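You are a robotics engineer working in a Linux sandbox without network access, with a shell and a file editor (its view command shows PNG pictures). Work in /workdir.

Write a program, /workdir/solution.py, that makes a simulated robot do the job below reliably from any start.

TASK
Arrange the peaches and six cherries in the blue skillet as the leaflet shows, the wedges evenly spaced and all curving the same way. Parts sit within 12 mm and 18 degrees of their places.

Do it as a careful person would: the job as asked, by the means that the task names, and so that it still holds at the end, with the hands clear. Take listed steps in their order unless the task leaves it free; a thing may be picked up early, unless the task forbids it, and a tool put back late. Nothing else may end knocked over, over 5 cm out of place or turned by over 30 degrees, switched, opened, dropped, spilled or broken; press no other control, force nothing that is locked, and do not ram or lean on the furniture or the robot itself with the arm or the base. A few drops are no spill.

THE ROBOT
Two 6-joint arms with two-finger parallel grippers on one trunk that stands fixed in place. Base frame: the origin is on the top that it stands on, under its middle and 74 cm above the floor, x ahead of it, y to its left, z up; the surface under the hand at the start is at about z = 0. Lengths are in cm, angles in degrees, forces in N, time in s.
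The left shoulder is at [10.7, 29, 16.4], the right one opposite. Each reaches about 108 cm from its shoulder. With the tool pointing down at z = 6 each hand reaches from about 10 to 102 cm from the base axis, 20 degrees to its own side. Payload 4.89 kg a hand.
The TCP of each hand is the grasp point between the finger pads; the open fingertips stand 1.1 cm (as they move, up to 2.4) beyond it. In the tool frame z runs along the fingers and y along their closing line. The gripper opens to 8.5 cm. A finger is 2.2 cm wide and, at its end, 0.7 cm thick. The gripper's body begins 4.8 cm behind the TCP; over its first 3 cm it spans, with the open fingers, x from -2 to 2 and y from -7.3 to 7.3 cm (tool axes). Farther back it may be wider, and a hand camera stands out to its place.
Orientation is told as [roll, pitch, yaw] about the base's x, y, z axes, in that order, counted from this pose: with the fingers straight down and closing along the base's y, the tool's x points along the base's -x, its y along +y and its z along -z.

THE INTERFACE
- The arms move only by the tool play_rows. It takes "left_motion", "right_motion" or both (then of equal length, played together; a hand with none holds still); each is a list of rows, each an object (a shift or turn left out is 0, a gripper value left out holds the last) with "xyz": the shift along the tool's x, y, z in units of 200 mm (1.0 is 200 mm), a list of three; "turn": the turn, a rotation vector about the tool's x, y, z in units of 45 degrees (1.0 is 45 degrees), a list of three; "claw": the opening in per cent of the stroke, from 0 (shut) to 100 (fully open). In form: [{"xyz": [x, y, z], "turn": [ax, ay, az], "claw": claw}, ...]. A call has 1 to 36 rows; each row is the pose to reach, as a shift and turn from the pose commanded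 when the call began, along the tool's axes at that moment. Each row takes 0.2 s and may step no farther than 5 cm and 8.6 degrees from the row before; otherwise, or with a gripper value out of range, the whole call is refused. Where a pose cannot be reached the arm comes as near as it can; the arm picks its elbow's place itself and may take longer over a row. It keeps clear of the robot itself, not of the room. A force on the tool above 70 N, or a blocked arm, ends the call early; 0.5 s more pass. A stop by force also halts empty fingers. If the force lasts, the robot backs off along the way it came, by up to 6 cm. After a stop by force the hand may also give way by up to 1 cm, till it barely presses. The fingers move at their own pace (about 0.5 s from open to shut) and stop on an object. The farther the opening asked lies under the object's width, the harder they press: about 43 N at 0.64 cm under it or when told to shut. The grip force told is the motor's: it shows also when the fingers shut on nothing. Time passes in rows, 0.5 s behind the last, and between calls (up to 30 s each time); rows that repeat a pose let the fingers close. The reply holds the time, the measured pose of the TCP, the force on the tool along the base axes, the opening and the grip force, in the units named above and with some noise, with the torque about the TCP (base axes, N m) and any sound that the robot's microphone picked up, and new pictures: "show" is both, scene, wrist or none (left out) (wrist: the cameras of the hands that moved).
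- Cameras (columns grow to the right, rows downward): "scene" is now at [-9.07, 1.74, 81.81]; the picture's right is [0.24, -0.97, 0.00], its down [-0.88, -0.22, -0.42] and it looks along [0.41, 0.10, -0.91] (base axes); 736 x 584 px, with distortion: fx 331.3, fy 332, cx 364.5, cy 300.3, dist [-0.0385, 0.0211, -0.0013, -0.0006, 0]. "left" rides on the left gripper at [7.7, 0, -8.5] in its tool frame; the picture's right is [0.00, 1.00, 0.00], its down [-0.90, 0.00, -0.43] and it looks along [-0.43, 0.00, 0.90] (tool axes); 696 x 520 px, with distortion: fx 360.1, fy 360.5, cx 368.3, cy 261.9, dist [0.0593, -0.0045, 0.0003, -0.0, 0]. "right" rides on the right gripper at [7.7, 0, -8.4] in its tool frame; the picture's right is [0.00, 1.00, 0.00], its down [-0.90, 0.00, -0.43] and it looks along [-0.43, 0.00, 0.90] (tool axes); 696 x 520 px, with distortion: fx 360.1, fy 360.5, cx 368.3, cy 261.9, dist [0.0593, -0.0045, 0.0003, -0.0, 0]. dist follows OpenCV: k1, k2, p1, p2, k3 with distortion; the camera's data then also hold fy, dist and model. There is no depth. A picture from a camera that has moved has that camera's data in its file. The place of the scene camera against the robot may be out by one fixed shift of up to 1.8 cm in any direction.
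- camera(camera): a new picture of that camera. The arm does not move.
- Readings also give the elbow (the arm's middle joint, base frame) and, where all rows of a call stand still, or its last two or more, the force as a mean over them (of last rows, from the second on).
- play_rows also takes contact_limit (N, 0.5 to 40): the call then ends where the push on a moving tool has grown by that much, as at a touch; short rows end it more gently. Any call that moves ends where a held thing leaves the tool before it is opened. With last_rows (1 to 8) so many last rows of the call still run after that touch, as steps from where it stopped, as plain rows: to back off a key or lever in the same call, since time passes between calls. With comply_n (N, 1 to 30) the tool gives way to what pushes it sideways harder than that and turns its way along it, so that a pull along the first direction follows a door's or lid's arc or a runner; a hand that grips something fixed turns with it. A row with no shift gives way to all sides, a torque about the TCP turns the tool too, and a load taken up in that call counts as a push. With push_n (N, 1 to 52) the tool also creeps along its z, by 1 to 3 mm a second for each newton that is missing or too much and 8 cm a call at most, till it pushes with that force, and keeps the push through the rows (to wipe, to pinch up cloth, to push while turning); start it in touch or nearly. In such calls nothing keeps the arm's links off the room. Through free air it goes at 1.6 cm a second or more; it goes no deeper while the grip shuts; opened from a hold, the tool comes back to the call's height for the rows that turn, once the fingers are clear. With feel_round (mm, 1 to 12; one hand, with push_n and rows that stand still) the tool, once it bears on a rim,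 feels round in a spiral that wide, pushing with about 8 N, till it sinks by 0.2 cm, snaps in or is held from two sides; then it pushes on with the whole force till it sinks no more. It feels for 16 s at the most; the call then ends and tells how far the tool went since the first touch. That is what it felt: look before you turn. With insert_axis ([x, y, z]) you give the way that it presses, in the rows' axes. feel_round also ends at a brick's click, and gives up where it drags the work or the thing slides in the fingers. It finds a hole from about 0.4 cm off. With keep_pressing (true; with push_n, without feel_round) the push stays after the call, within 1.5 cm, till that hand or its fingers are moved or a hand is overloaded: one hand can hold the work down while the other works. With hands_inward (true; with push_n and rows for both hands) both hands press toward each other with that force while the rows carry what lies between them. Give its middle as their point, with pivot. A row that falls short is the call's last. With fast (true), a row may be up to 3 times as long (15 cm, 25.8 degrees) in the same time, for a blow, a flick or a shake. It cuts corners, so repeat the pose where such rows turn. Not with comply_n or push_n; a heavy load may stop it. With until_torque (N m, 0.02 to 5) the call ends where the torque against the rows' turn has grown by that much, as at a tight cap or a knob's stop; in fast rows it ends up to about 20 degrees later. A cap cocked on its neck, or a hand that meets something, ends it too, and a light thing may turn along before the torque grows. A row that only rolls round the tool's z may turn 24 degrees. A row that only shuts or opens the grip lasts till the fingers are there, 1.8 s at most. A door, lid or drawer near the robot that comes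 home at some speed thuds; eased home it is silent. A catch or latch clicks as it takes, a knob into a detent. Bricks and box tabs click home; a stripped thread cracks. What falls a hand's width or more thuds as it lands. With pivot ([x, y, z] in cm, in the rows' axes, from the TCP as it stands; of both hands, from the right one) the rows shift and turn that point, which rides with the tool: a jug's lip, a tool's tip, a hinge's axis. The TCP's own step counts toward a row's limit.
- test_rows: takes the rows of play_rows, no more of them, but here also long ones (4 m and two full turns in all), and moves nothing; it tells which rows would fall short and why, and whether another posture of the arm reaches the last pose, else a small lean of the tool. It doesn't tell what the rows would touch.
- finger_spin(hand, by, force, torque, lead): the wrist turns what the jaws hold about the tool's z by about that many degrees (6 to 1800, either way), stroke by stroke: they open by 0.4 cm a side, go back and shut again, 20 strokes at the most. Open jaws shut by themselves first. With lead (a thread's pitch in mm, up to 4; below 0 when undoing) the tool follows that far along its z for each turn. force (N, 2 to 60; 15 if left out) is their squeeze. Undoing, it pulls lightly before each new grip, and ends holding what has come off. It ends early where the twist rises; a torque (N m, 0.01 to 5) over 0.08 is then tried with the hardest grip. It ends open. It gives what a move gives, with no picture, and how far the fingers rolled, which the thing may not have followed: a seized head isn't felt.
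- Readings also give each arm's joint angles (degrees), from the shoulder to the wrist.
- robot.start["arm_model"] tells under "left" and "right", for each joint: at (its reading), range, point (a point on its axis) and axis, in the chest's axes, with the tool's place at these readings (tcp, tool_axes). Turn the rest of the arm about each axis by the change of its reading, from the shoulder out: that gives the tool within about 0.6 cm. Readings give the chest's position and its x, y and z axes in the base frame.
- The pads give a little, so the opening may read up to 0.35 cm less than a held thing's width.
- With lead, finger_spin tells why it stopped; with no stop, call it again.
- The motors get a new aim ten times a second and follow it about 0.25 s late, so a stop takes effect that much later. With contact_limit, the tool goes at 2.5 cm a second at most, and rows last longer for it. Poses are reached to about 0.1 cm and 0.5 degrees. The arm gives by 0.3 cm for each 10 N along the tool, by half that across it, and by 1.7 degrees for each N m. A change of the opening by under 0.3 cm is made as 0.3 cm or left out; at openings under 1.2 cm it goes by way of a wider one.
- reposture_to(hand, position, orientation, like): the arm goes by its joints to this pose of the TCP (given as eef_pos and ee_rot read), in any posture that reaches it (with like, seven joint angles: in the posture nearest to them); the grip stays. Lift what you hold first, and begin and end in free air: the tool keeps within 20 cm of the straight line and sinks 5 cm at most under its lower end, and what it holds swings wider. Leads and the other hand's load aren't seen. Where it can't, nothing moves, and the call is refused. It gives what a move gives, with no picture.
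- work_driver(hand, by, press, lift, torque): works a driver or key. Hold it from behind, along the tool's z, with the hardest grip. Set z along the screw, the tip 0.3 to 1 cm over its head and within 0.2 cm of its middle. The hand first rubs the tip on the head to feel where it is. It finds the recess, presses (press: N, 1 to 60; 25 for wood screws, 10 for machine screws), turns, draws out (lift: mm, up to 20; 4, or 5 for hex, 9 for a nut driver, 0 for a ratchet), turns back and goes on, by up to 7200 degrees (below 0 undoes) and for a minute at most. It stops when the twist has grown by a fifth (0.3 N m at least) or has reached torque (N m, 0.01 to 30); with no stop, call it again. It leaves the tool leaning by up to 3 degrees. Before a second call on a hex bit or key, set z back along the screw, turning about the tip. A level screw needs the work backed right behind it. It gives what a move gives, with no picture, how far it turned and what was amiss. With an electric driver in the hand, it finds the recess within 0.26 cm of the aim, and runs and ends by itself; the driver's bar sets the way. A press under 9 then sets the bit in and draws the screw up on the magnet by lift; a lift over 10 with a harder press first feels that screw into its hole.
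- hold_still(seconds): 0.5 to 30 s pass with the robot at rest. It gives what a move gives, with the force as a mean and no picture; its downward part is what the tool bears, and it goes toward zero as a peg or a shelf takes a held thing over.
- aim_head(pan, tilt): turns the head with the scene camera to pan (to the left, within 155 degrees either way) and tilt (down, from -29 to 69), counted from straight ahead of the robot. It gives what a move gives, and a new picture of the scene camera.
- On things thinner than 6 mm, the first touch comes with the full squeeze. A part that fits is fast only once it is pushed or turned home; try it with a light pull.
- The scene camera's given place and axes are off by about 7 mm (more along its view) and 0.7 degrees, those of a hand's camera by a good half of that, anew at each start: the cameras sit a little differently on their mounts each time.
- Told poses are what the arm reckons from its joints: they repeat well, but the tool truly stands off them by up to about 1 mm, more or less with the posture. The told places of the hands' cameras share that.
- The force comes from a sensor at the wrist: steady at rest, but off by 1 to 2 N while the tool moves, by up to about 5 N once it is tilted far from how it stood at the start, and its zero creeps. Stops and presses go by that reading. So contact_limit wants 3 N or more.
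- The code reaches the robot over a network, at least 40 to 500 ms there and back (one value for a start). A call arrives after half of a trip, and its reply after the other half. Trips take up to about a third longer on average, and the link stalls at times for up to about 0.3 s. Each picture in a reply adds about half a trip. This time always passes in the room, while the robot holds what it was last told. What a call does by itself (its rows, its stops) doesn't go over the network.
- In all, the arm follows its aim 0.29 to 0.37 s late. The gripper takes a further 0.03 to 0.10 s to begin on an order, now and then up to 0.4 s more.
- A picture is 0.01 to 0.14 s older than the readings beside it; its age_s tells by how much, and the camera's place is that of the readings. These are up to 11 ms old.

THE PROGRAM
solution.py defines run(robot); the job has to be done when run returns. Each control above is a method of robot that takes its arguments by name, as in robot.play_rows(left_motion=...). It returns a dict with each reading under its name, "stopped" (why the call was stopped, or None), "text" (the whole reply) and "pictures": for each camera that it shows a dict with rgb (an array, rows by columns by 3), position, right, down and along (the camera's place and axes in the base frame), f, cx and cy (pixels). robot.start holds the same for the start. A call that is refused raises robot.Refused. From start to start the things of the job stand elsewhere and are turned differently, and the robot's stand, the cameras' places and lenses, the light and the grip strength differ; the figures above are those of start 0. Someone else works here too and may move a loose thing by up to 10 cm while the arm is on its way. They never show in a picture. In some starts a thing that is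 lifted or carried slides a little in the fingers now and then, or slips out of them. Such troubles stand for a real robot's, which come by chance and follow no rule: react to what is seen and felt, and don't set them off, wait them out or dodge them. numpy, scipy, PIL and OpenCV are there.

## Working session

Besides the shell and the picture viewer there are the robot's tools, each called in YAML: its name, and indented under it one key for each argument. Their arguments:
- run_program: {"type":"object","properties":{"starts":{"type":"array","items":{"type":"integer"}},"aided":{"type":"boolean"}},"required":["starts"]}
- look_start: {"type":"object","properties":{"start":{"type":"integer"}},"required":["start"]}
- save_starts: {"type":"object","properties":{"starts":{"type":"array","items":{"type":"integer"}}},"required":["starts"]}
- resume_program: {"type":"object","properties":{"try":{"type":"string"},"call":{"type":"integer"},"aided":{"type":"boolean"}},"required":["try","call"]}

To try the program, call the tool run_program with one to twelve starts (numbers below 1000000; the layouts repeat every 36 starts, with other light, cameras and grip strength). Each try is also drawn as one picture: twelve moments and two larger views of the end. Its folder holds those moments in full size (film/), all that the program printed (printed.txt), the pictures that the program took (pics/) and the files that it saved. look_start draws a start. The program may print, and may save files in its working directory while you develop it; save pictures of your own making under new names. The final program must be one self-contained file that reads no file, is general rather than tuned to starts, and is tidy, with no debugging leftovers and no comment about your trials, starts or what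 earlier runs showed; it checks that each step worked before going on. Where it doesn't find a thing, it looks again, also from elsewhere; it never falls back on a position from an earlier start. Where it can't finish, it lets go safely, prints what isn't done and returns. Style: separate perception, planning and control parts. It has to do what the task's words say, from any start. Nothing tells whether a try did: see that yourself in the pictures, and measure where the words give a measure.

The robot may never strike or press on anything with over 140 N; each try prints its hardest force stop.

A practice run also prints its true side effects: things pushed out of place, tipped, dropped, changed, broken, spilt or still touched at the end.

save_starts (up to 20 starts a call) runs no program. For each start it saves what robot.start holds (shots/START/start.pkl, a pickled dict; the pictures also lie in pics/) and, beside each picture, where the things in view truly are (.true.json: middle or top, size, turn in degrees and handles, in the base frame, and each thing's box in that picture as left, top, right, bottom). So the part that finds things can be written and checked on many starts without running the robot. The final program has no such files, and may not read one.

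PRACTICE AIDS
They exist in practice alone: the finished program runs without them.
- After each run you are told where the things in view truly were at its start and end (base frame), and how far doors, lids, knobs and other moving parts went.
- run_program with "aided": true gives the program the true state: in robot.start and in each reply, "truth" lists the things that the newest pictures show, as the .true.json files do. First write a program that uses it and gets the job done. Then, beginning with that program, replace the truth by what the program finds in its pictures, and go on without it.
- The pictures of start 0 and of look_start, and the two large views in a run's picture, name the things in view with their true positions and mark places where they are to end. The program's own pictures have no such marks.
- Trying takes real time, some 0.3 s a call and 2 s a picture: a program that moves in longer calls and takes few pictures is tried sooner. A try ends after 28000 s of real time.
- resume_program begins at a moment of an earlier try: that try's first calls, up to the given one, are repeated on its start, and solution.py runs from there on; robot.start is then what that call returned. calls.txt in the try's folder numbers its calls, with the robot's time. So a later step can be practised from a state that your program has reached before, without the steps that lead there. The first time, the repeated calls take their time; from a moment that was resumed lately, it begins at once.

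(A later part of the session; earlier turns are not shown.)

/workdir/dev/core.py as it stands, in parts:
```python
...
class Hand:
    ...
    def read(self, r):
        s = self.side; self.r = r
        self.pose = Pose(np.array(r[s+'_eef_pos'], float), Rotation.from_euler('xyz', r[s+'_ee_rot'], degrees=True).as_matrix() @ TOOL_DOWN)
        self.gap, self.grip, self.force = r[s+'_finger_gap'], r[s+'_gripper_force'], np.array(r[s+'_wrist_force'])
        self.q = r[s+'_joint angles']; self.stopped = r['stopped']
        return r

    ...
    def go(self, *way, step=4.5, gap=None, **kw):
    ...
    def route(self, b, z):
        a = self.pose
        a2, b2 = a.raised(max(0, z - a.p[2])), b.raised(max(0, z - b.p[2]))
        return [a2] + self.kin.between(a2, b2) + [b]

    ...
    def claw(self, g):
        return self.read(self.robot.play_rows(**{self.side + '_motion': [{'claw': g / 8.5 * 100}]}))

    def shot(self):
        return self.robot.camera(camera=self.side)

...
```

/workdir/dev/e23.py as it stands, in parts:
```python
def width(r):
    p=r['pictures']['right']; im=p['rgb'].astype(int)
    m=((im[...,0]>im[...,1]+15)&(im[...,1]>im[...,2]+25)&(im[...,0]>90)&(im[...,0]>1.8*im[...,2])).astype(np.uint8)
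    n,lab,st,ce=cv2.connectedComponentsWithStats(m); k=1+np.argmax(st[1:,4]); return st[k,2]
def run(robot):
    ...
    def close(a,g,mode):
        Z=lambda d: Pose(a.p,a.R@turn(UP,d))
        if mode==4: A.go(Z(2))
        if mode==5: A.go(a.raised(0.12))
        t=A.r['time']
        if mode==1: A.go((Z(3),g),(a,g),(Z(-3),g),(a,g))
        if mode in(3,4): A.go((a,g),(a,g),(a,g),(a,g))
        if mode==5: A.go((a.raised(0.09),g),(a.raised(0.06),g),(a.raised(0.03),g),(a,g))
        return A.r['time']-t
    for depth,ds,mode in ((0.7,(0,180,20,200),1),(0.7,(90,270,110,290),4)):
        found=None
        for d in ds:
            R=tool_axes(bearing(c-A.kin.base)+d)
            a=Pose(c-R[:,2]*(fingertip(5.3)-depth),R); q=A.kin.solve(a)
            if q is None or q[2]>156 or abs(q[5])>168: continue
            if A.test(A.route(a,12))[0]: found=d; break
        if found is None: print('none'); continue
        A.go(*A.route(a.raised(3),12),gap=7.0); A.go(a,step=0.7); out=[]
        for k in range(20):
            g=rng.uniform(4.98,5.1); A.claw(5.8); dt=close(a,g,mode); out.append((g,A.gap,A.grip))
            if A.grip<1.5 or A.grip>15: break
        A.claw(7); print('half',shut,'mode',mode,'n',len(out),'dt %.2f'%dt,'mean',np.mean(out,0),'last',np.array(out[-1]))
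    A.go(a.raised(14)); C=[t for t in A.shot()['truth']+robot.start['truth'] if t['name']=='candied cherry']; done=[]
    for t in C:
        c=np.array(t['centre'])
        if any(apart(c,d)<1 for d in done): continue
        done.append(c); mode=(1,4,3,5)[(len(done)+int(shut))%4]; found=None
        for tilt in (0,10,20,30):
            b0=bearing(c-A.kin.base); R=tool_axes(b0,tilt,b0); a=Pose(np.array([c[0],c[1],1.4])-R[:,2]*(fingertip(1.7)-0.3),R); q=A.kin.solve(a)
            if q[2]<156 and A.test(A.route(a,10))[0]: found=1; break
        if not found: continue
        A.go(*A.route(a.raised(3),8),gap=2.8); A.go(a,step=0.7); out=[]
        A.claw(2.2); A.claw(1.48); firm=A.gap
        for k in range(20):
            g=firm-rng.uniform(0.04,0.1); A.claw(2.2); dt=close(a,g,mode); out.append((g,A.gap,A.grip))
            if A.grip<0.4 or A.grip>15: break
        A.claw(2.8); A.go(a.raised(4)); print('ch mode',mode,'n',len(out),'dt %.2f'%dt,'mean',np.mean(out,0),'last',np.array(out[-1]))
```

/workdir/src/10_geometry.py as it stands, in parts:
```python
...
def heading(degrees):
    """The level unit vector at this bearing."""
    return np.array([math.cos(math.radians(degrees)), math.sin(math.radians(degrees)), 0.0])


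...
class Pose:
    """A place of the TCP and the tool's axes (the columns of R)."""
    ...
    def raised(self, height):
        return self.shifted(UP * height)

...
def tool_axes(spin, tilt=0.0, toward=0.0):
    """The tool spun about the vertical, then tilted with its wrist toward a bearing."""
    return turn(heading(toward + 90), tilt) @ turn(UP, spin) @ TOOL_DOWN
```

run_program:
  starts: [0,49]
  aided: true

```text
start 0: the program ran to its end; ended at 234 s after 169 calls; force stops 0; side effects: pw half broken; pw cherry broken; pw cherry broken; pw cherry broken; picture: runs/026_start0/film.png
truly, at the start (base frame, cm): peach wedge middle [35.4, 42.4, 1.1], turned -12.0 degrees; peach wedge middle [34.2, 37.0, 1.1], turned -8.0 degrees; peach wedge middle [33.1, 31.6, 1.1], turned -18.0 degrees; peach wedge middle [31.9, 26.2, 1.1], turned -9.0 degrees; peach wedge middle [30.7, 20.9, 1.1], turned -11.0 degrees; peach wedge middle [44.4, 40.4, 1.1], turned -18.0 degrees; peach wedge middle [43.2, 35.0, 1.1], turned -7.0 degrees; peach wedge middle [42.1, 29.6, 1.1], turned -15.0 degrees; peach wedge middle [40.9, 24.3, 1.1], turned -15.0 degrees; peach wedge middle [39.7, 18.9, 1.1], turned -7.0 degrees; peach half middle [14.7, -14.0, 1.7], turned -54.0 degrees; candied cherry middle [16.3, -20.4, 1.3], turned -54.0 degrees; candied cherry middle [18.9, -24.0, 1.3], turned -4.0 degrees; candied cherry middle [21.4, -27.6, 1.3], turned 46.0 degrees; candied cherry middle [20.2, -17.6, 1.3], turned 96.0 degrees; candied cherry middle [22.8, -21.2, 1.3], turned 146.0 degrees
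truly, at the end (base frame, cm): peach wedge middle [35.4, 42.4, 1.1], turned -12.0 degrees; peach wedge middle [34.2, 37.0, 1.1], turned -8.0 degrees; peach wedge middle [33.1, 31.6, 1.1], turned -18.0 degrees; peach wedge middle [31.9, 26.2, 1.1], turned -9.0 degrees; peach wedge middle [30.7, 20.9, 1.1], turned -11.0 degrees; peach wedge middle [44.4, 40.4, 1.1], turned -18.0 degrees; peach wedge middle [43.2, 35.0, 1.1], turned -7.0 degrees; peach wedge middle [42.1, 29.6, 1.1], turned -15.0 degrees; peach wedge middle [40.9, 24.3, 1.1], turned -15.0 degrees; peach wedge middle [39.7, 18.9, 1.1], turned -7.0 degrees; peach half middle [14.7, -14.0, 1.7], turned -55.0 degrees; candied cherry middle [16.2, -20.5, 1.3], turned -48.0 degrees; candied cherry middle [18.8, -24.0, 1.3], turned -12.0 degrees; candied cherry middle [21.5, -27.4, 1.3], turned 49.0 degrees; candied cherry middle [20.2, -17.6, 1.3], turned 83.0 degrees; candied cherry middle [22.9, -21.1, 1.3], turned 148.0 degrees
  STOP stopped in row 4 (right hand): the held thing left the tool; the commanded pose is now the measured one
half 34.4 mode 1 n 2 dt 1.70 mean [5.07 5.17 2.35] last [5.09 5.12 0.2 ]
  STOP stopped in row 4 (right hand): the held thing left the tool; the commanded pose is now the measured one
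half 34.4 mode 4 n 2 dt 1.70 mean [5.05 5.12 6.3 ] last [5.09 5.08 0.1 ]
  STOP stopped in row 4 (right hand): the held thing left the tool; the commanded pose is now the measured one
ch mode 5 n 20 dt 1.60 mean [1.61 1.69 2.58] last [1.58 1.68 2.9 ]
  STOP stopped in row 4 (right hand): the held thing left the tool; the commanded pose is now the measured one
ch mode 1 n 3 dt 1.60 mean [1.64 1.68 2.47] last [1.65 1.58 0.  ]
  STOP stopped in row 4 (right hand): the held thing left the tool; the commanded pose is now the measured one
ch mode 4 n 2 dt 1.70 mean [1.7  1.73 2.05] last [1.7  1.65 0.1 ]
  STOP stopped in row 4 (right hand): the held thing left the tool; the commanded pose is now the measured one
ch mode 3 n 14 dt 1.60 mean [1.68 1.78 2.86] last [1.67 1.68 0.1 ]
  STOP stopped in row 4 (right hand): the held thing left the tool; the commanded pose is now the measured one
ch mode 5 n 4 dt 1.70 mean [1.68 1.79 3.12] last [1.68 1.72 0.  ]

start 49: the program ran to its end; ended at 198 s after 130 calls; force stops 0; side effects: pw half broken; pw cherry broken; pw cherry broken; pw cherry broken; pw cherry broken; picture: runs/026_start49/film.png
truly, at the start (base frame, cm): peach wedge middle [34.7, 39.4, 1.1], turned 2.0 degrees; peach wedge middle [34.9, 33.9, 1.1], turned 7.0 degrees; peach wedge middle [35.2, 28.4, 1.1], turned -4.0 degrees; peach wedge middle [35.4, 22.9, 1.1], turned 6.0 degrees; peach wedge middle [35.7, 17.4, 1.1], turned 4.0 degrees; peach wedge middle [43.9, 39.8, 1.1], turned -3.0 degrees; peach wedge middle [44.1, 34.3, 1.1], turned 8.0 degrees; peach wedge middle [44.4, 28.8, 1.1], turned 0.0 degrees; peach wedge middle [44.6, 23.3, 1.1], turned 0.0 degrees; peach wedge middle [44.8, 17.8, 1.1], turned 8.0 degrees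; peach half middle [24.8, -20.9, 1.7], turned -93.0 degrees; candied cherry middle [22.0, -26.9, 1.3], turned -93.0 degrees; candied cherry middle [21.8, -31.3, 1.3], turned -43.0 degrees; candied cherry middle [21.6, -35.7, 1.3], turned 7.0 degrees; candied cherry middle [26.8, -27.2, 1.3], turned 57.0 degrees; candied cherry middle [26.6, -31.6, 1.3], turned 107.0 degrees
truly, at the end (base frame, cm): peach wedge middle [34.7, 39.4, 1.1], turned 2.0 degrees; peach wedge middle [34.9, 33.9, 1.1], turned 7.0 degrees; peach wedge middle [35.2, 28.4, 1.1], turned -4.0 degrees; peach wedge middle [35.4, 22.9, 1.1], turned 6.0 degrees; peach wedge middle [35.7, 17.4, 1.1], turned 4.0 degrees; peach wedge middle [43.9, 39.8, 1.1], turned -3.0 degrees; peach wedge middle [44.1, 34.3, 1.1], turned 8.0 degrees; peach wedge middle [44.4, 28.8, 1.1], turned 0.0 degrees; peach wedge middle [44.6, 23.3, 1.1], turned 0.0 degrees; peach wedge middle [44.8, 17.8, 1.1], turned 8.0 degrees; peach half middle [24.8, -20.8, 1.7], turned -86.0 degrees; candied cherry middle [22.1, -26.9, 1.3], turned -93.0 degrees; candied cherry middle [21.8, -31.3, 1.3], turned -33.0 degrees; candied cherry middle [21.5, -35.7, 1.3], turned 0.0 degrees; candied cherry middle [26.8, -27.2, 1.3], turned 58.0 degrees; candied cherry middle [26.5, -31.6, 1.3], turned 95.0 degrees
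  STOP stopped in row 4 (right hand): the held thing left the tool; the commanded pose is now the measured one
half 26.6 mode 1 n 1 dt 1.80 mean [5.04 5.12 0.1 ] last [5.04 5.12 0.1 ]
  STOP stopped in row 4 (right hand): the held thing left the tool; the commanded pose is now the measured one
half 26.6 mode 4 n 2 dt 2.20 mean [5.05 5.08 1.95] last [5.   5.05 0.1 ]
  STOP stopped in row 4 (right hand): the held thing left the tool; the commanded pose is now the measured one
ch mode 5 n 2 dt 1.70 mean [1.63 1.69 2.4 ] last [1.65 1.67 0.1 ]
  STOP stopped in row 4 (right hand): the held thing left the tool; the commanded pose is now the measured one
ch mode 1 n 2 dt 2.00 mean [1.59 1.59 2.4 ] last [1.58 1.55 0.1 ]
  STOP stopped in row 4 (right hand): the held thing left the tool; the commanded pose is now the measured one
ch mode 4 n 1 dt 1.80 mean [1.58 1.77 0.1 ] last [1.58 1.77 0.1 ]
  STOP stopped in row 4 (right hand): the held thing left the tool; the commanded pose is now the measured one
ch mode 3 n 1 dt 2.10 mean [1.57 1.55 0.  ] last [1.57 1.55 0.  ]
ch mode 5 n 20 dt 1.80 mean [1.64 1.7  1.5 ] last [1.66 1.71 0.8 ]
```

```bash
cd /workdir && python - <<'E'
s=open('dev/e23.py').read()
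i=s.index("        if mode==4: A.go(Z(2))"); j=s.index("        return A.r['time']-t")
s=s[:i]+'''        t=A.r['time']; d=g-0.33
        A.go(*[(Z(1.5*(-1)**k),d) for k in range(mode)],(Z(0.1),g),(a,g),(a,g),(a,g),(a,g))
'''+s[j:]
s=s.replace("((0.7,(0,180,20,200),1),(0.7,(90,270,110,290),4))","((0.7,(0,180,20,200),1),(0.7,(90,270,110,290),2))").replace("(1,4,3,5)[(len(done)+int(shut))%4]","(1,2,5)[(len(done)+int(shut))%3]")
s=s.replace("g=rng.uniform(4.98,5.1)","g=rng.uniform(5.03,5.12)").replace("firm-rng.uniform(0.04,0.1)","firm-rng.uniform(0.05,0.12)").replace("range(20)","range(15)")
s=s.replace("out=[]\n        for k in range(15):\n            g=rng.uniform(5.03","out=[]; w0=width(A.shot())\n        for k in range(15):\n            g=rng.uniform(5.03").replace("print('half',shut,'mode'","print('half',w0,width(A.shot()),shut,'mode'")
s=s.replace("if A.grip<1.5 or A.grip>15: break","if A.grip<0.5 or A.grip>15: break")
open('dev/e24.py','w').write(s)
E
cat src/10_geometry.py dev/core.py dev/e24.py > solution.py
```

```text
(no output)
```

run_program:
  starts: [0,49]
  aided: true

```text
start 0: the program ran to its end; ended at 278 s after 161 calls; force stops 0; side effects: pw half broken; pw cherry broken; pw cherry broken; picture: runs/027_start0/film.png
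truly, at the start (base frame, cm): peach wedge middle [35.4, 42.4, 1.1], turned -12.0 degrees; peach wedge middle [34.2, 37.0, 1.1], turned -8.0 degrees; peach wedge middle [33.1, 31.6, 1.1], turned -18.0 degrees; peach wedge middle [31.9, 26.2, 1.1], turned -9.0 degrees; peach wedge middle [30.7, 20.9, 1.1], turned -11.0 degrees; peach wedge middle [44.4, 40.4, 1.1], turned -18.0 degrees; peach wedge middle [43.2, 35.0, 1.1], turned -7.0 degrees; peach wedge middle [42.1, 29.6, 1.1], turned -15.0 degrees; peach wedge middle [40.9, 24.3, 1.1], turned -15.0 degrees; peach wedge middle [39.7, 18.9, 1.1], turned -7.0 degrees; peach half middle [14.7, -14.0, 1.7], turned -54.0 degrees; candied cherry middle [16.3, -20.4, 1.3], turned -54.0 degrees; candied cherry middle [18.9, -24.0, 1.3], turned -4.0 degrees; candied cherry middle [21.4, -27.6, 1.3], turned 46.0 degrees; candied cherry middle [20.2, -17.6, 1.3], turned 96.0 degrees; candied cherry middle [22.8, -21.2, 1.3], turned 146.0 degrees
truly, at the end (base frame, cm): peach wedge middle [35.4, 42.4, 1.1], turned -12.0 degrees; peach wedge middle [34.2, 37.0, 1.1], turned -8.0 degrees; peach wedge middle [33.1, 31.6, 1.1], turned -18.0 degrees; peach wedge middle [31.9, 26.2, 1.1], turned -9.0 degrees; peach wedge middle [30.7, 20.9, 1.1], turned -11.0 degrees; peach wedge middle [44.4, 40.4, 1.1], turned -18.0 degrees; peach wedge middle [43.2, 35.0, 1.1], turned -7.0 degrees; peach wedge middle [42.1, 29.6, 1.1], turned -15.0 degrees; peach wedge middle [40.9, 24.3, 1.1], turned -15.0 degrees; peach wedge middle [39.7, 18.9, 1.1], turned -7.0 degrees; peach half middle [14.8, -14.0, 1.7], turned -54.0 degrees; candied cherry middle [16.3, -20.5, 1.3], turned -48.0 degrees; candied cherry middle [18.9, -24.1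, 1.3], turned -14.0 degrees; candied cherry middle [21.4, -27.5, 1.3], turned 54.0 degrees; candied cherry middle [20.2, -17.6, 1.3], turned 82.0 degrees; candied cherry middle [22.8, -21.1, 1.3], turned 145.0 degrees
half 170 155 34.4 mode 1 n 2 dt 2.00 mean [5.1  5.14 2.3 ] last [5.12 5.08 0.2 ]
half 177 164 34.4 mode 2 n 2 dt 2.20 mean [5.08 5.18 1.65] last [5.12 5.15 0.  ]
ch mode 5 n 15 dt 2.90 mean [1.64 1.67 3.46] last [1.66 1.68 2.3 ]
ch mode 1 n 5 dt 2.10 mean [1.63 1.61 7.1 ] last [1.6  1.58 0.2 ]
ch mode 2 n 15 dt 2.20 mean [1.63 1.69 8.81] last [1.64 1.72 2.7 ]
ch mode 5 n 15 dt 2.80 mean [1.66 1.65 6.85] last [1.64 1.68 2.  ]
ch mode 1 n 1 dt 2.00 mean [1.69 1.68 0.  ] last [1.69 1.68 0.  ]

start 49: the program ran to its end; ended at 150 s after 89 calls; force stops 0; side effects: pw cherry broken; pw cherry broken; picture: runs/027_start49/film.png
truly, at the start (base frame, cm): peach wedge middle [34.7, 39.4, 1.1], turned 2.0 degrees; peach wedge middle [34.9, 33.9, 1.1], turned 7.0 degrees; peach wedge middle [35.2, 28.4, 1.1], turned -4.0 degrees; peach wedge middle [35.4, 22.9, 1.1], turned 6.0 degrees; peach wedge middle [35.7, 17.4, 1.1], turned 4.0 degrees; peach wedge middle [43.9, 39.8, 1.1], turned -3.0 degrees; peach wedge middle [44.1, 34.3, 1.1], turned 8.0 degrees; peach wedge middle [44.4, 28.8, 1.1], turned 0.0 degrees; peach wedge middle [44.6, 23.3, 1.1], turned 0.0 degrees; peach wedge middle [44.8, 17.8, 1.1], turned 8.0 degrees; peach half middle [24.8, -20.9, 1.7], turned -93.0 degrees; candied cherry middle [22.0, -26.9, 1.3], turned -93.0 degrees; candied cherry middle [21.8, -31.3, 1.3], turned -43.0 degrees; candied cherry middle [21.6, -35.7, 1.3], turned 7.0 degrees; candied cherry middle [26.8, -27.2, 1.3], turned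 57.0 degrees; candied cherry middle [26.6, -31.6, 1.3], turned 107.0 degrees
truly, at the end (base frame, cm): peach wedge middle [34.7, 39.4, 1.1], turned 2.0 degrees; peach wedge middle [34.9, 33.9, 1.1], turned 7.0 degrees; peach wedge middle [35.2, 28.4, 1.1], turned -4.0 degrees; peach wedge middle [35.4, 22.9, 1.1], turned 6.0 degrees; peach wedge middle [35.7, 17.4, 1.1], turned 4.0 degrees; peach wedge middle [43.9, 39.8, 1.1], turned -3.0 degrees; peach wedge middle [44.1, 34.3, 1.1], turned 8.0 degrees; peach wedge middle [44.4, 28.8, 1.1], turned 0.0 degrees; peach wedge middle [44.6, 23.3, 1.1], turned 0.0 degrees; peach wedge middle [44.8, 17.8, 1.1], turned 8.0 degrees; peach half middle [24.7, -20.9, 1.7], turned -86.0 degrees; candied cherry middle [22.1, -26.8, 1.3], turned -93.0 degrees; candied cherry middle [21.8, -31.3, 1.3], turned -34.0 degrees; candied cherry middle [21.6, -35.7, 1.3], turned 0.0 degrees; candied cherry middle [26.8, -27.2, 1.3], turned 58.0 degrees; candied cherry middle [26.5, -31.6, 1.3], turned 108.0 degrees
half 161 156 26.0 mode 1 n 4 dt 2.20 mean [5.09 5.16 1.67] last [5.12 5.15 0.2 ]
half 146 147 26.0 mode 2 n 3 dt 2.40 mean [5.08 5.17 0.67] last [5.1  5.21 0.1 ]
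ch mode 1 n 1 dt 2.20 mean [1.63 1.64 0.1 ] last [1.63 1.64 0.1 ]
ch mode 2 n 1 dt 2.50 mean [1.62 1.64 0.1 ] last [1.62 1.64 0.1 ]
ch mode 5 n 3 dt 3.00 mean [1.56 1.6  0.73] last [1.55 1.61 0.  ]
ch mode 1 n 1 dt 2.20 mean [1.57 1.71 0.  ] last [1.57 1.71 0.  ]
ch mode 2 n 6 dt 2.40 mean [1.63 1.68 2.7 ] last [1.65 1.71 0.3 ]
```

```bash
cd /workdir && cat > dev/e25.py <<'E'
def run(robot):
    L, A = Hand(robot,'left'), Hand(robot,'right')
    L.go(L.pose.raised(8), Pose(np.array([37,48,33.]), tool_axes(0)))
    A.go(A.pose.raised(8),gap=0); shut=A.grip
    A.go(*A.route(Pose(np.array([38,-10,16.]),tool_axes(0)),20),gap=5); r=A.shot()
    S=[t for t in r['truth'] if 'skillet' in t['name']][0]; print(S)
    u=heading(S['yaw']); c=np.array(S['centre'])-6.05*u; h=c+u*18.5; h[2]=0
    a=Pose(h+[0,0,6.6],tool_axes(S['yaw'])); A.go(*A.route(a.raised(4),14)); A.shot(); A.go(a,step=0.5,contact_limit=4); print(A.stopped,A.pose.p); A.shot()
    A.claw(0.5); w=A.gap; print('full',w,A.grip)
    rng=np.random.default_rng(0); out=[]
    for o in np.r_[np.arange(-0.3,0.62,0.03),np.arange(-0.285,0.3,0.03)]:
        A.claw(w+0.9); t=A.r['time']; A.claw(w-o); s='%.2f:%.2f/%.0f(%.1fs)'%(w-o,A.gap,A.grip,A.r['time']-t); g=A.grip
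        A.read(robot.hold_still(seconds=1)); out.append((o,s+('>%.2f/%.0f'%(A.gap,A.grip) if abs(A.grip-g)>1.5 else '')))
    print(*[s for o,s in sorted(out)])
    A.claw(5); A.go(a.raised(8))
E
cat src/10_geometry.py dev/core.py dev/e25.py > solution.py
```

```text
(no output)
```

run_program:
  starts: [0]
  aided: true

```text
start 0: the program crashed; ended at 7 s after 4 calls; force stops 0; side effects: none; picture: runs/028_start0/film.png
truly, at the start (base frame, cm): peach wedge middle [35.4, 42.4, 1.1], turned -12.0 degrees; peach wedge middle [34.2, 37.0, 1.1], turned -8.0 degrees; peach wedge middle [33.1, 31.6, 1.1], turned -18.0 degrees; peach wedge middle [31.9, 26.2, 1.1], turned -9.0 degrees; peach wedge middle [30.7, 20.9, 1.1], turned -11.0 degrees; peach wedge middle [44.4, 40.4, 1.1], turned -18.0 degrees; peach wedge middle [43.2, 35.0, 1.1], turned -7.0 degrees; peach wedge middle [42.1, 29.6, 1.1], turned -15.0 degrees; peach wedge middle [40.9, 24.3, 1.1], turned -15.0 degrees; peach wedge middle [39.7, 18.9, 1.1], turned -7.0 degrees; peach half middle [14.7, -14.0, 1.7], turned -54.0 degrees; candied cherry middle [16.3, -20.4, 1.3], turned -54.0 degrees; candied cherry middle [18.9, -24.0, 1.3], turned -4.0 degrees; candied cherry middle [21.4, -27.6, 1.3], turned 46.0 degrees; candied cherry middle [20.2, -17.6, 1.3], turned 96.0 degrees; candied cherry middle [22.8, -21.2, 1.3], turned 146.0 degrees
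truly, at the end (base frame, cm): peach wedge middle [35.4, 42.4, 1.1], turned -12.0 degrees; peach wedge middle [34.2, 37.0, 1.1], turned -8.0 degrees; peach wedge middle [33.1, 31.6, 1.1], turned -18.0 degrees; peach wedge middle [31.9, 26.2, 1.1], turned -9.0 degrees; peach wedge middle [30.7, 20.9, 1.1], turned -11.0 degrees; peach wedge middle [44.4, 40.4, 1.1], turned -18.0 degrees; peach wedge middle [43.2, 35.0, 1.1], turned -7.0 degrees; peach wedge middle [42.1, 29.6, 1.1], turned -15.0 degrees; peach wedge middle [40.9, 24.3, 1.1], turned -15.0 degrees; peach wedge middle [39.7, 18.9, 1.1], turned -7.0 degrees; peach half middle [14.7, -14.0, 1.7], turned -54.0 degrees; candied cherry middle [16.3, -20.4, 1.3], turned -54.0 degrees; candied cherry middle [18.9, -24.0, 1.3], turned -4.0 degrees; candied cherry middle [21.4, -27.6, 1.3], turned 46.0 degrees; candied cherry middle [20.2, -17.6, 1.3], turned 96.0 degrees; candied cherry middle [22.8, -21.2, 1.3], turned 146.0 degrees
Traceback (most recent call last):
  File "solution.py", line 207, in run
    S=[t for t in r['truth'] if 'skillet' in t['name']][0]; print(S)
      ~~~~~~~~~~~~~~~~~~~~~~~~~~~~~~~~~~~~~~~~~~~~~~~~~^^^
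IndexError: list index out of range
```

```bash
cd /workdir && ls && ls dev src tmp runs | head -120 && cat src/10_geometry.py && cat dev/core.py
```

```text
dev
pics
runs
shots
solution.py
src
start0
tmp
dev:
base.py
base2.py
core.py
e1.py
e10.py
e11.py
e12.py
e13.py
e14.py
e15.py
e16.py
e17.py
e18.py
e19.py
e2.py
e20.py
e21.py
e22.py
e23.py
e24.py
e25.py
e3.py
e4.py
e5.py
e6.py
e7.py
e8.py
e9.py

runs:
002_start1
004_start0
005_start0
006_start0
007_start0
007_start3
007_start4
008_start4
009_start0
009_start13
010_start0
010_start13
010_start15
011_start0
011_start15
012_start0
013_start0
014_start0
014_start15
015_start0
015_start13
015_start15
015_start26
016_start0
016_start15
017_start0
018_start15
019_start0
019_start15
020_start34
021_start0
021_start34
022_start0
022_start15
022_start49
023_start0
023_start15
023_start49
024_start0
024_start49
025_start0
026_start0
026_start49
027_start0
027_start49
028_start0

src:
10_geometry.py

tmp:
a.png
b.png
geo.py
kin.py
leaf.py
m_left_0.png
m_left_1.png
m_left_2.png
m_right_0.png
m_right_1.png
m_right_2.png
m_scene_0.png
m_scene_1.png
m_scene_2.png
m_scene_3.png
m_scene_4.png
m_scene_5.png
montage.py
o_0.png
o_1.png
p15.py
reach2.py
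sz.py
"""Lay a peach half, ten peach wedges and six cherries in the skillet as the leaflet shows.

Lengths are in cm, angles in degrees, forces in N, places in the robot's base frame.
The parts of this file are: geometry, perception, planning, control and the job itself.
"""
import math
from dataclasses import dataclass, field, replace

import cv2
import numpy as np
from scipy.optimize import least_squares, linear_sum_assignment, minimize
from scipy.spatial.transform import Rotation

# ======================================================================================
# Geometry
# ======================================================================================

X_AXIS, Y_AXIS, UP = np.eye(3)
TOOL_DOWN = np.diag([-1.0, 1.0, -1.0])


def turn(axis, degrees):
    """The rotation about a unit axis."""
    x, y, z = axis
    cross = np.array([[0, -z, y], [z, 0, -x], [-y, x, 0]])
    angle = math.radians(degrees)
    return np.eye(3) + math.sin(angle) * cross + (1 - math.cos(angle)) * cross @ cross


def heading(degrees):
    """The level unit vector at this bearing."""
    return np.array([math.cos(math.radians(degrees)), math.sin(math.radians(degrees)), 0.0])


def bearing(vector):
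    return math.degrees(math.atan2(vector[1], vector[0]))


def wrap(degrees):
    return (degrees + 180) % 360 - 180


def apart(a, b):
    """The level distance between two points."""
    return math.hypot(a[0] - b[0], a[1] - b[1])


def tipping(back):
    """The least rotation that brings the vertical onto the unit vector `back`."""
    axis = np.cross(UP, back)
    sine = np.linalg.norm(axis)
    return np.eye(3) if sine < 1e-9 else turn(axis / sine, math.degrees(math.atan2(sine, back[2])))


@dataclass
class Pose:
    """A place of the TCP and the tool's axes (the columns of R)."""
    p: np.ndarray
    R: np.ndarray

    def shifted(self, shift):
        return Pose(self.p + shift, self.R)

    def raised(self, height):
        return self.shifted(UP * height)

    def to_base(self, points):
        return self.p + np.asarray(points) @ self.R.T

    @property
    def back(self):
        """The direction from the fingertips to the wrist."""
        return -self.R[:, 2]

    @property
    def spin(self):
        """The yaw that the tool would have if it were stood upright."""
        return bearing(tipping(self.back).T @ -self.R[:, 0])


def tool_axes(spin, tilt=0.0, toward=0.0):
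    """The tool spun about the vertical, then tilted with its wrist toward a bearing."""
    return turn(heading(toward + 90), tilt) @ turn(UP, spin) @ TOOL_DOWN


def fingertip(gap):
    return 2.4 - 5.715 * (1 - math.sqrt(1 - ((gap / 2 - 0.5) / 5.715) ** 2))


class Kinematics:
    def __init__(self, model, chest):
        moving = [i for i, (low, high) in enumerate(model['range']) if high > low]
        self.moving = moving
        self.zero = np.array(model['at'])[moving]
        self.range = np.array(model['range'])[moving]
        self.points = np.array(model['point'])[moving] + chest
        axes = np.array(model['axis'])[moving]
        self.axes = axes / np.linalg.norm(axes, axis=1)[:, None]
        self.tool = Pose(np.array(model['tcp']) + chest, np.array(model['tool_axes']).T)
        self.base = self.points[0] * [1, 1, 0]

    def forward(self, joints):
        R, shift, points, axes = np.eye(3), np.zeros(3), [], []
        for point, axis, angle in zip(self.points, self.axes, joints - self.zero):
            point, axis = R @ point + shift, R @ axis
            points.append(point)
            axes.append(axis)
            step = turn(axis, angle)
            R, shift = step @ R, step @ (shift - point) + point
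        return Pose(R @ self.tool.p + shift, R @ self.tool.R), np.array(points), np.array(axes)

    def solve(self, pose):
        joints = self.zero.copy()
        joints[0] += wrap(bearing(pose.p - self.base) - bearing(self.tool.p - self.base)) * self.axes[0, 2]
        for _ in range(30):
            now, points, axes = self.forward(joints)
            error = np.r_[pose.p - now.p, 30 * (now.back - pose.back)]
            if np.linalg.norm(error) < 0.05:
                roll = pose.R[:, 0] @ now.R[:, :2]
                joints[-1] = wrap(joints[-1] + bearing(roll) * np.sign(axes[-1] @ now.R[:, 2]))
                return joints
            jacobian = np.vstack([np.cross(axes, now.p - points).T, 30 * np.cross(axes, -now.back).T])[:, :-1]
            step = np.degrees(np.linalg.solve(jacobian.T @ jacobian + np.eye(5), jacobian.T @ error))
            joints[:-1] += step * min(1, 30 / np.abs(step).max())
        return None

    def between(self, a, b):
        qa, qb = self.solve(a), self.solve(b)
        expected = (qb[0] - qa[0]) * self.axes[0, 2] + (qb[-1] - qa[-1]) * np.sign(self.axes[-1, 2])
        spin = expected + wrap(b.spin - a.spin - expected)
        count = max(1, math.ceil(abs(spin) / 40))
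        poses = []
        for t in np.arange(1, count + 1) / count:
            back = a.back + (b.back - a.back) * t
            poses.append(Pose(a.p + (b.p - a.p) * t, tipping(back / np.linalg.norm(back)) @ tool_axes(a.spin + spin * t)))
        return poses


class Hand:
    def __init__(self, robot, side):
        self.robot, self.side = robot, side
        self.kin = Kinematics(robot.start['arm_model'][side], np.array(robot.start['chest position']))
        self.read(robot.start)

    def read(self, r):
        s = self.side; self.r = r
        self.pose = Pose(np.array(r[s+'_eef_pos'], float), Rotation.from_euler('xyz', r[s+'_ee_rot'], degrees=True).as_matrix() @ TOOL_DOWN)
        self.gap, self.grip, self.force = r[s+'_finger_gap'], r[s+'_gripper_force'], np.array(r[s+'_wrist_force'])
        self.q = r[s+'_joint angles']; self.stopped = r['stopped']
        return r

    def row(self, pose, gap=None):
        R = self.pose.R
        row = {'xyz': (R.T @ (pose.p - self.pose.p) / 20).tolist(), 'turn': (Rotation.from_matrix(R.T @ pose.R).as_rotvec(degrees=True) / 45).tolist()}
        if gap is not None: row['claw'] = gap / 8.5 * 100
        return row

    def go(self, *way, step=4.5, gap=None, **kw):
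        rows = []; a = self.pose
        for w in way:
            b, g = w if isinstance(w, tuple) else (w, gap)
            v = Rotation.from_matrix(a.R.T @ b.R).as_rotvec(degrees=True)
            n = max(1, math.ceil(np.linalg.norm(b.p - a.p) / step), math.ceil(np.linalg.norm(v) / 8))
            rows += [(Pose(a.p + (b.p - a.p) * k / n, a.R @ Rotation.from_rotvec(v * k / n, degrees=True).as_matrix()), g) for k in range(1, n + 1)]
            a = b
        for i in range(0, len(rows), 36):
            r = self.read(self.robot.play_rows(**{self.side + '_motion': [self.row(*x) for x in rows[i:i + 36]]}, **kw))
            if r['stopped']:
                if 'contact_limit' not in kw: print('  STOP', r['stopped'][:120])
                break
        return r

    def route(self, b, z):
        a = self.pose
        a2, b2 = a.raised(max(0, z - a.p[2])), b.raised(max(0, z - b.p[2]))
        return [a2] + self.kin.between(a2, b2) + [b]

    def test(self, way):
        t = self.robot.test_rows(**{self.side + '_motion': [self.row(w) for w in way]})['text']
        return 'fall short' not in t, t

    def claw(self, g):
        return self.read(self.robot.play_rows(**{self.side + '_motion': [{'claw': g / 8.5 * 100}]}))

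    def shot(self):
        return self.robot.camera(camera=self.side)

import json, pickle
np.set_printoptions(precision=2, suppress=True, linewidth=200)
def near(r, p, name=''):
    return min([t for t in r['truth'] if name in t['name']], key=lambda t: apart(t['centre'], p))
def tipped(R, gap, xy, z):
    c = np.array([[x, y*(gap/2+0.7), fingertip(gap)] for x in (-1.1,1.1) for y in (-1,1)]) @ R.T
    m = R[:,2]*fingertip(gap)
    return Pose(np.array([xy[0]-m[0], xy[1]-m[1], z-c[:,2].min()]), R)

def pusher(R, u, gap, xy, z):
    c = np.array([[x, y*(gap/2+t), fingertip(gap)] for x in (-1.1,1.1) for y in (-1,1) for t in (0,0.7)]) @ R.T
    side = np.sign(R[:,1] @ heading(u)); e = np.sign(R[:,0] @ heading(u-90))
    m = R @ [1.1*e, side*gap/2, fingertip(gap)]
    return Pose(np.array([xy[0]-m[0], xy[1]-m[1], z-c[:,2].min()]), R)
```

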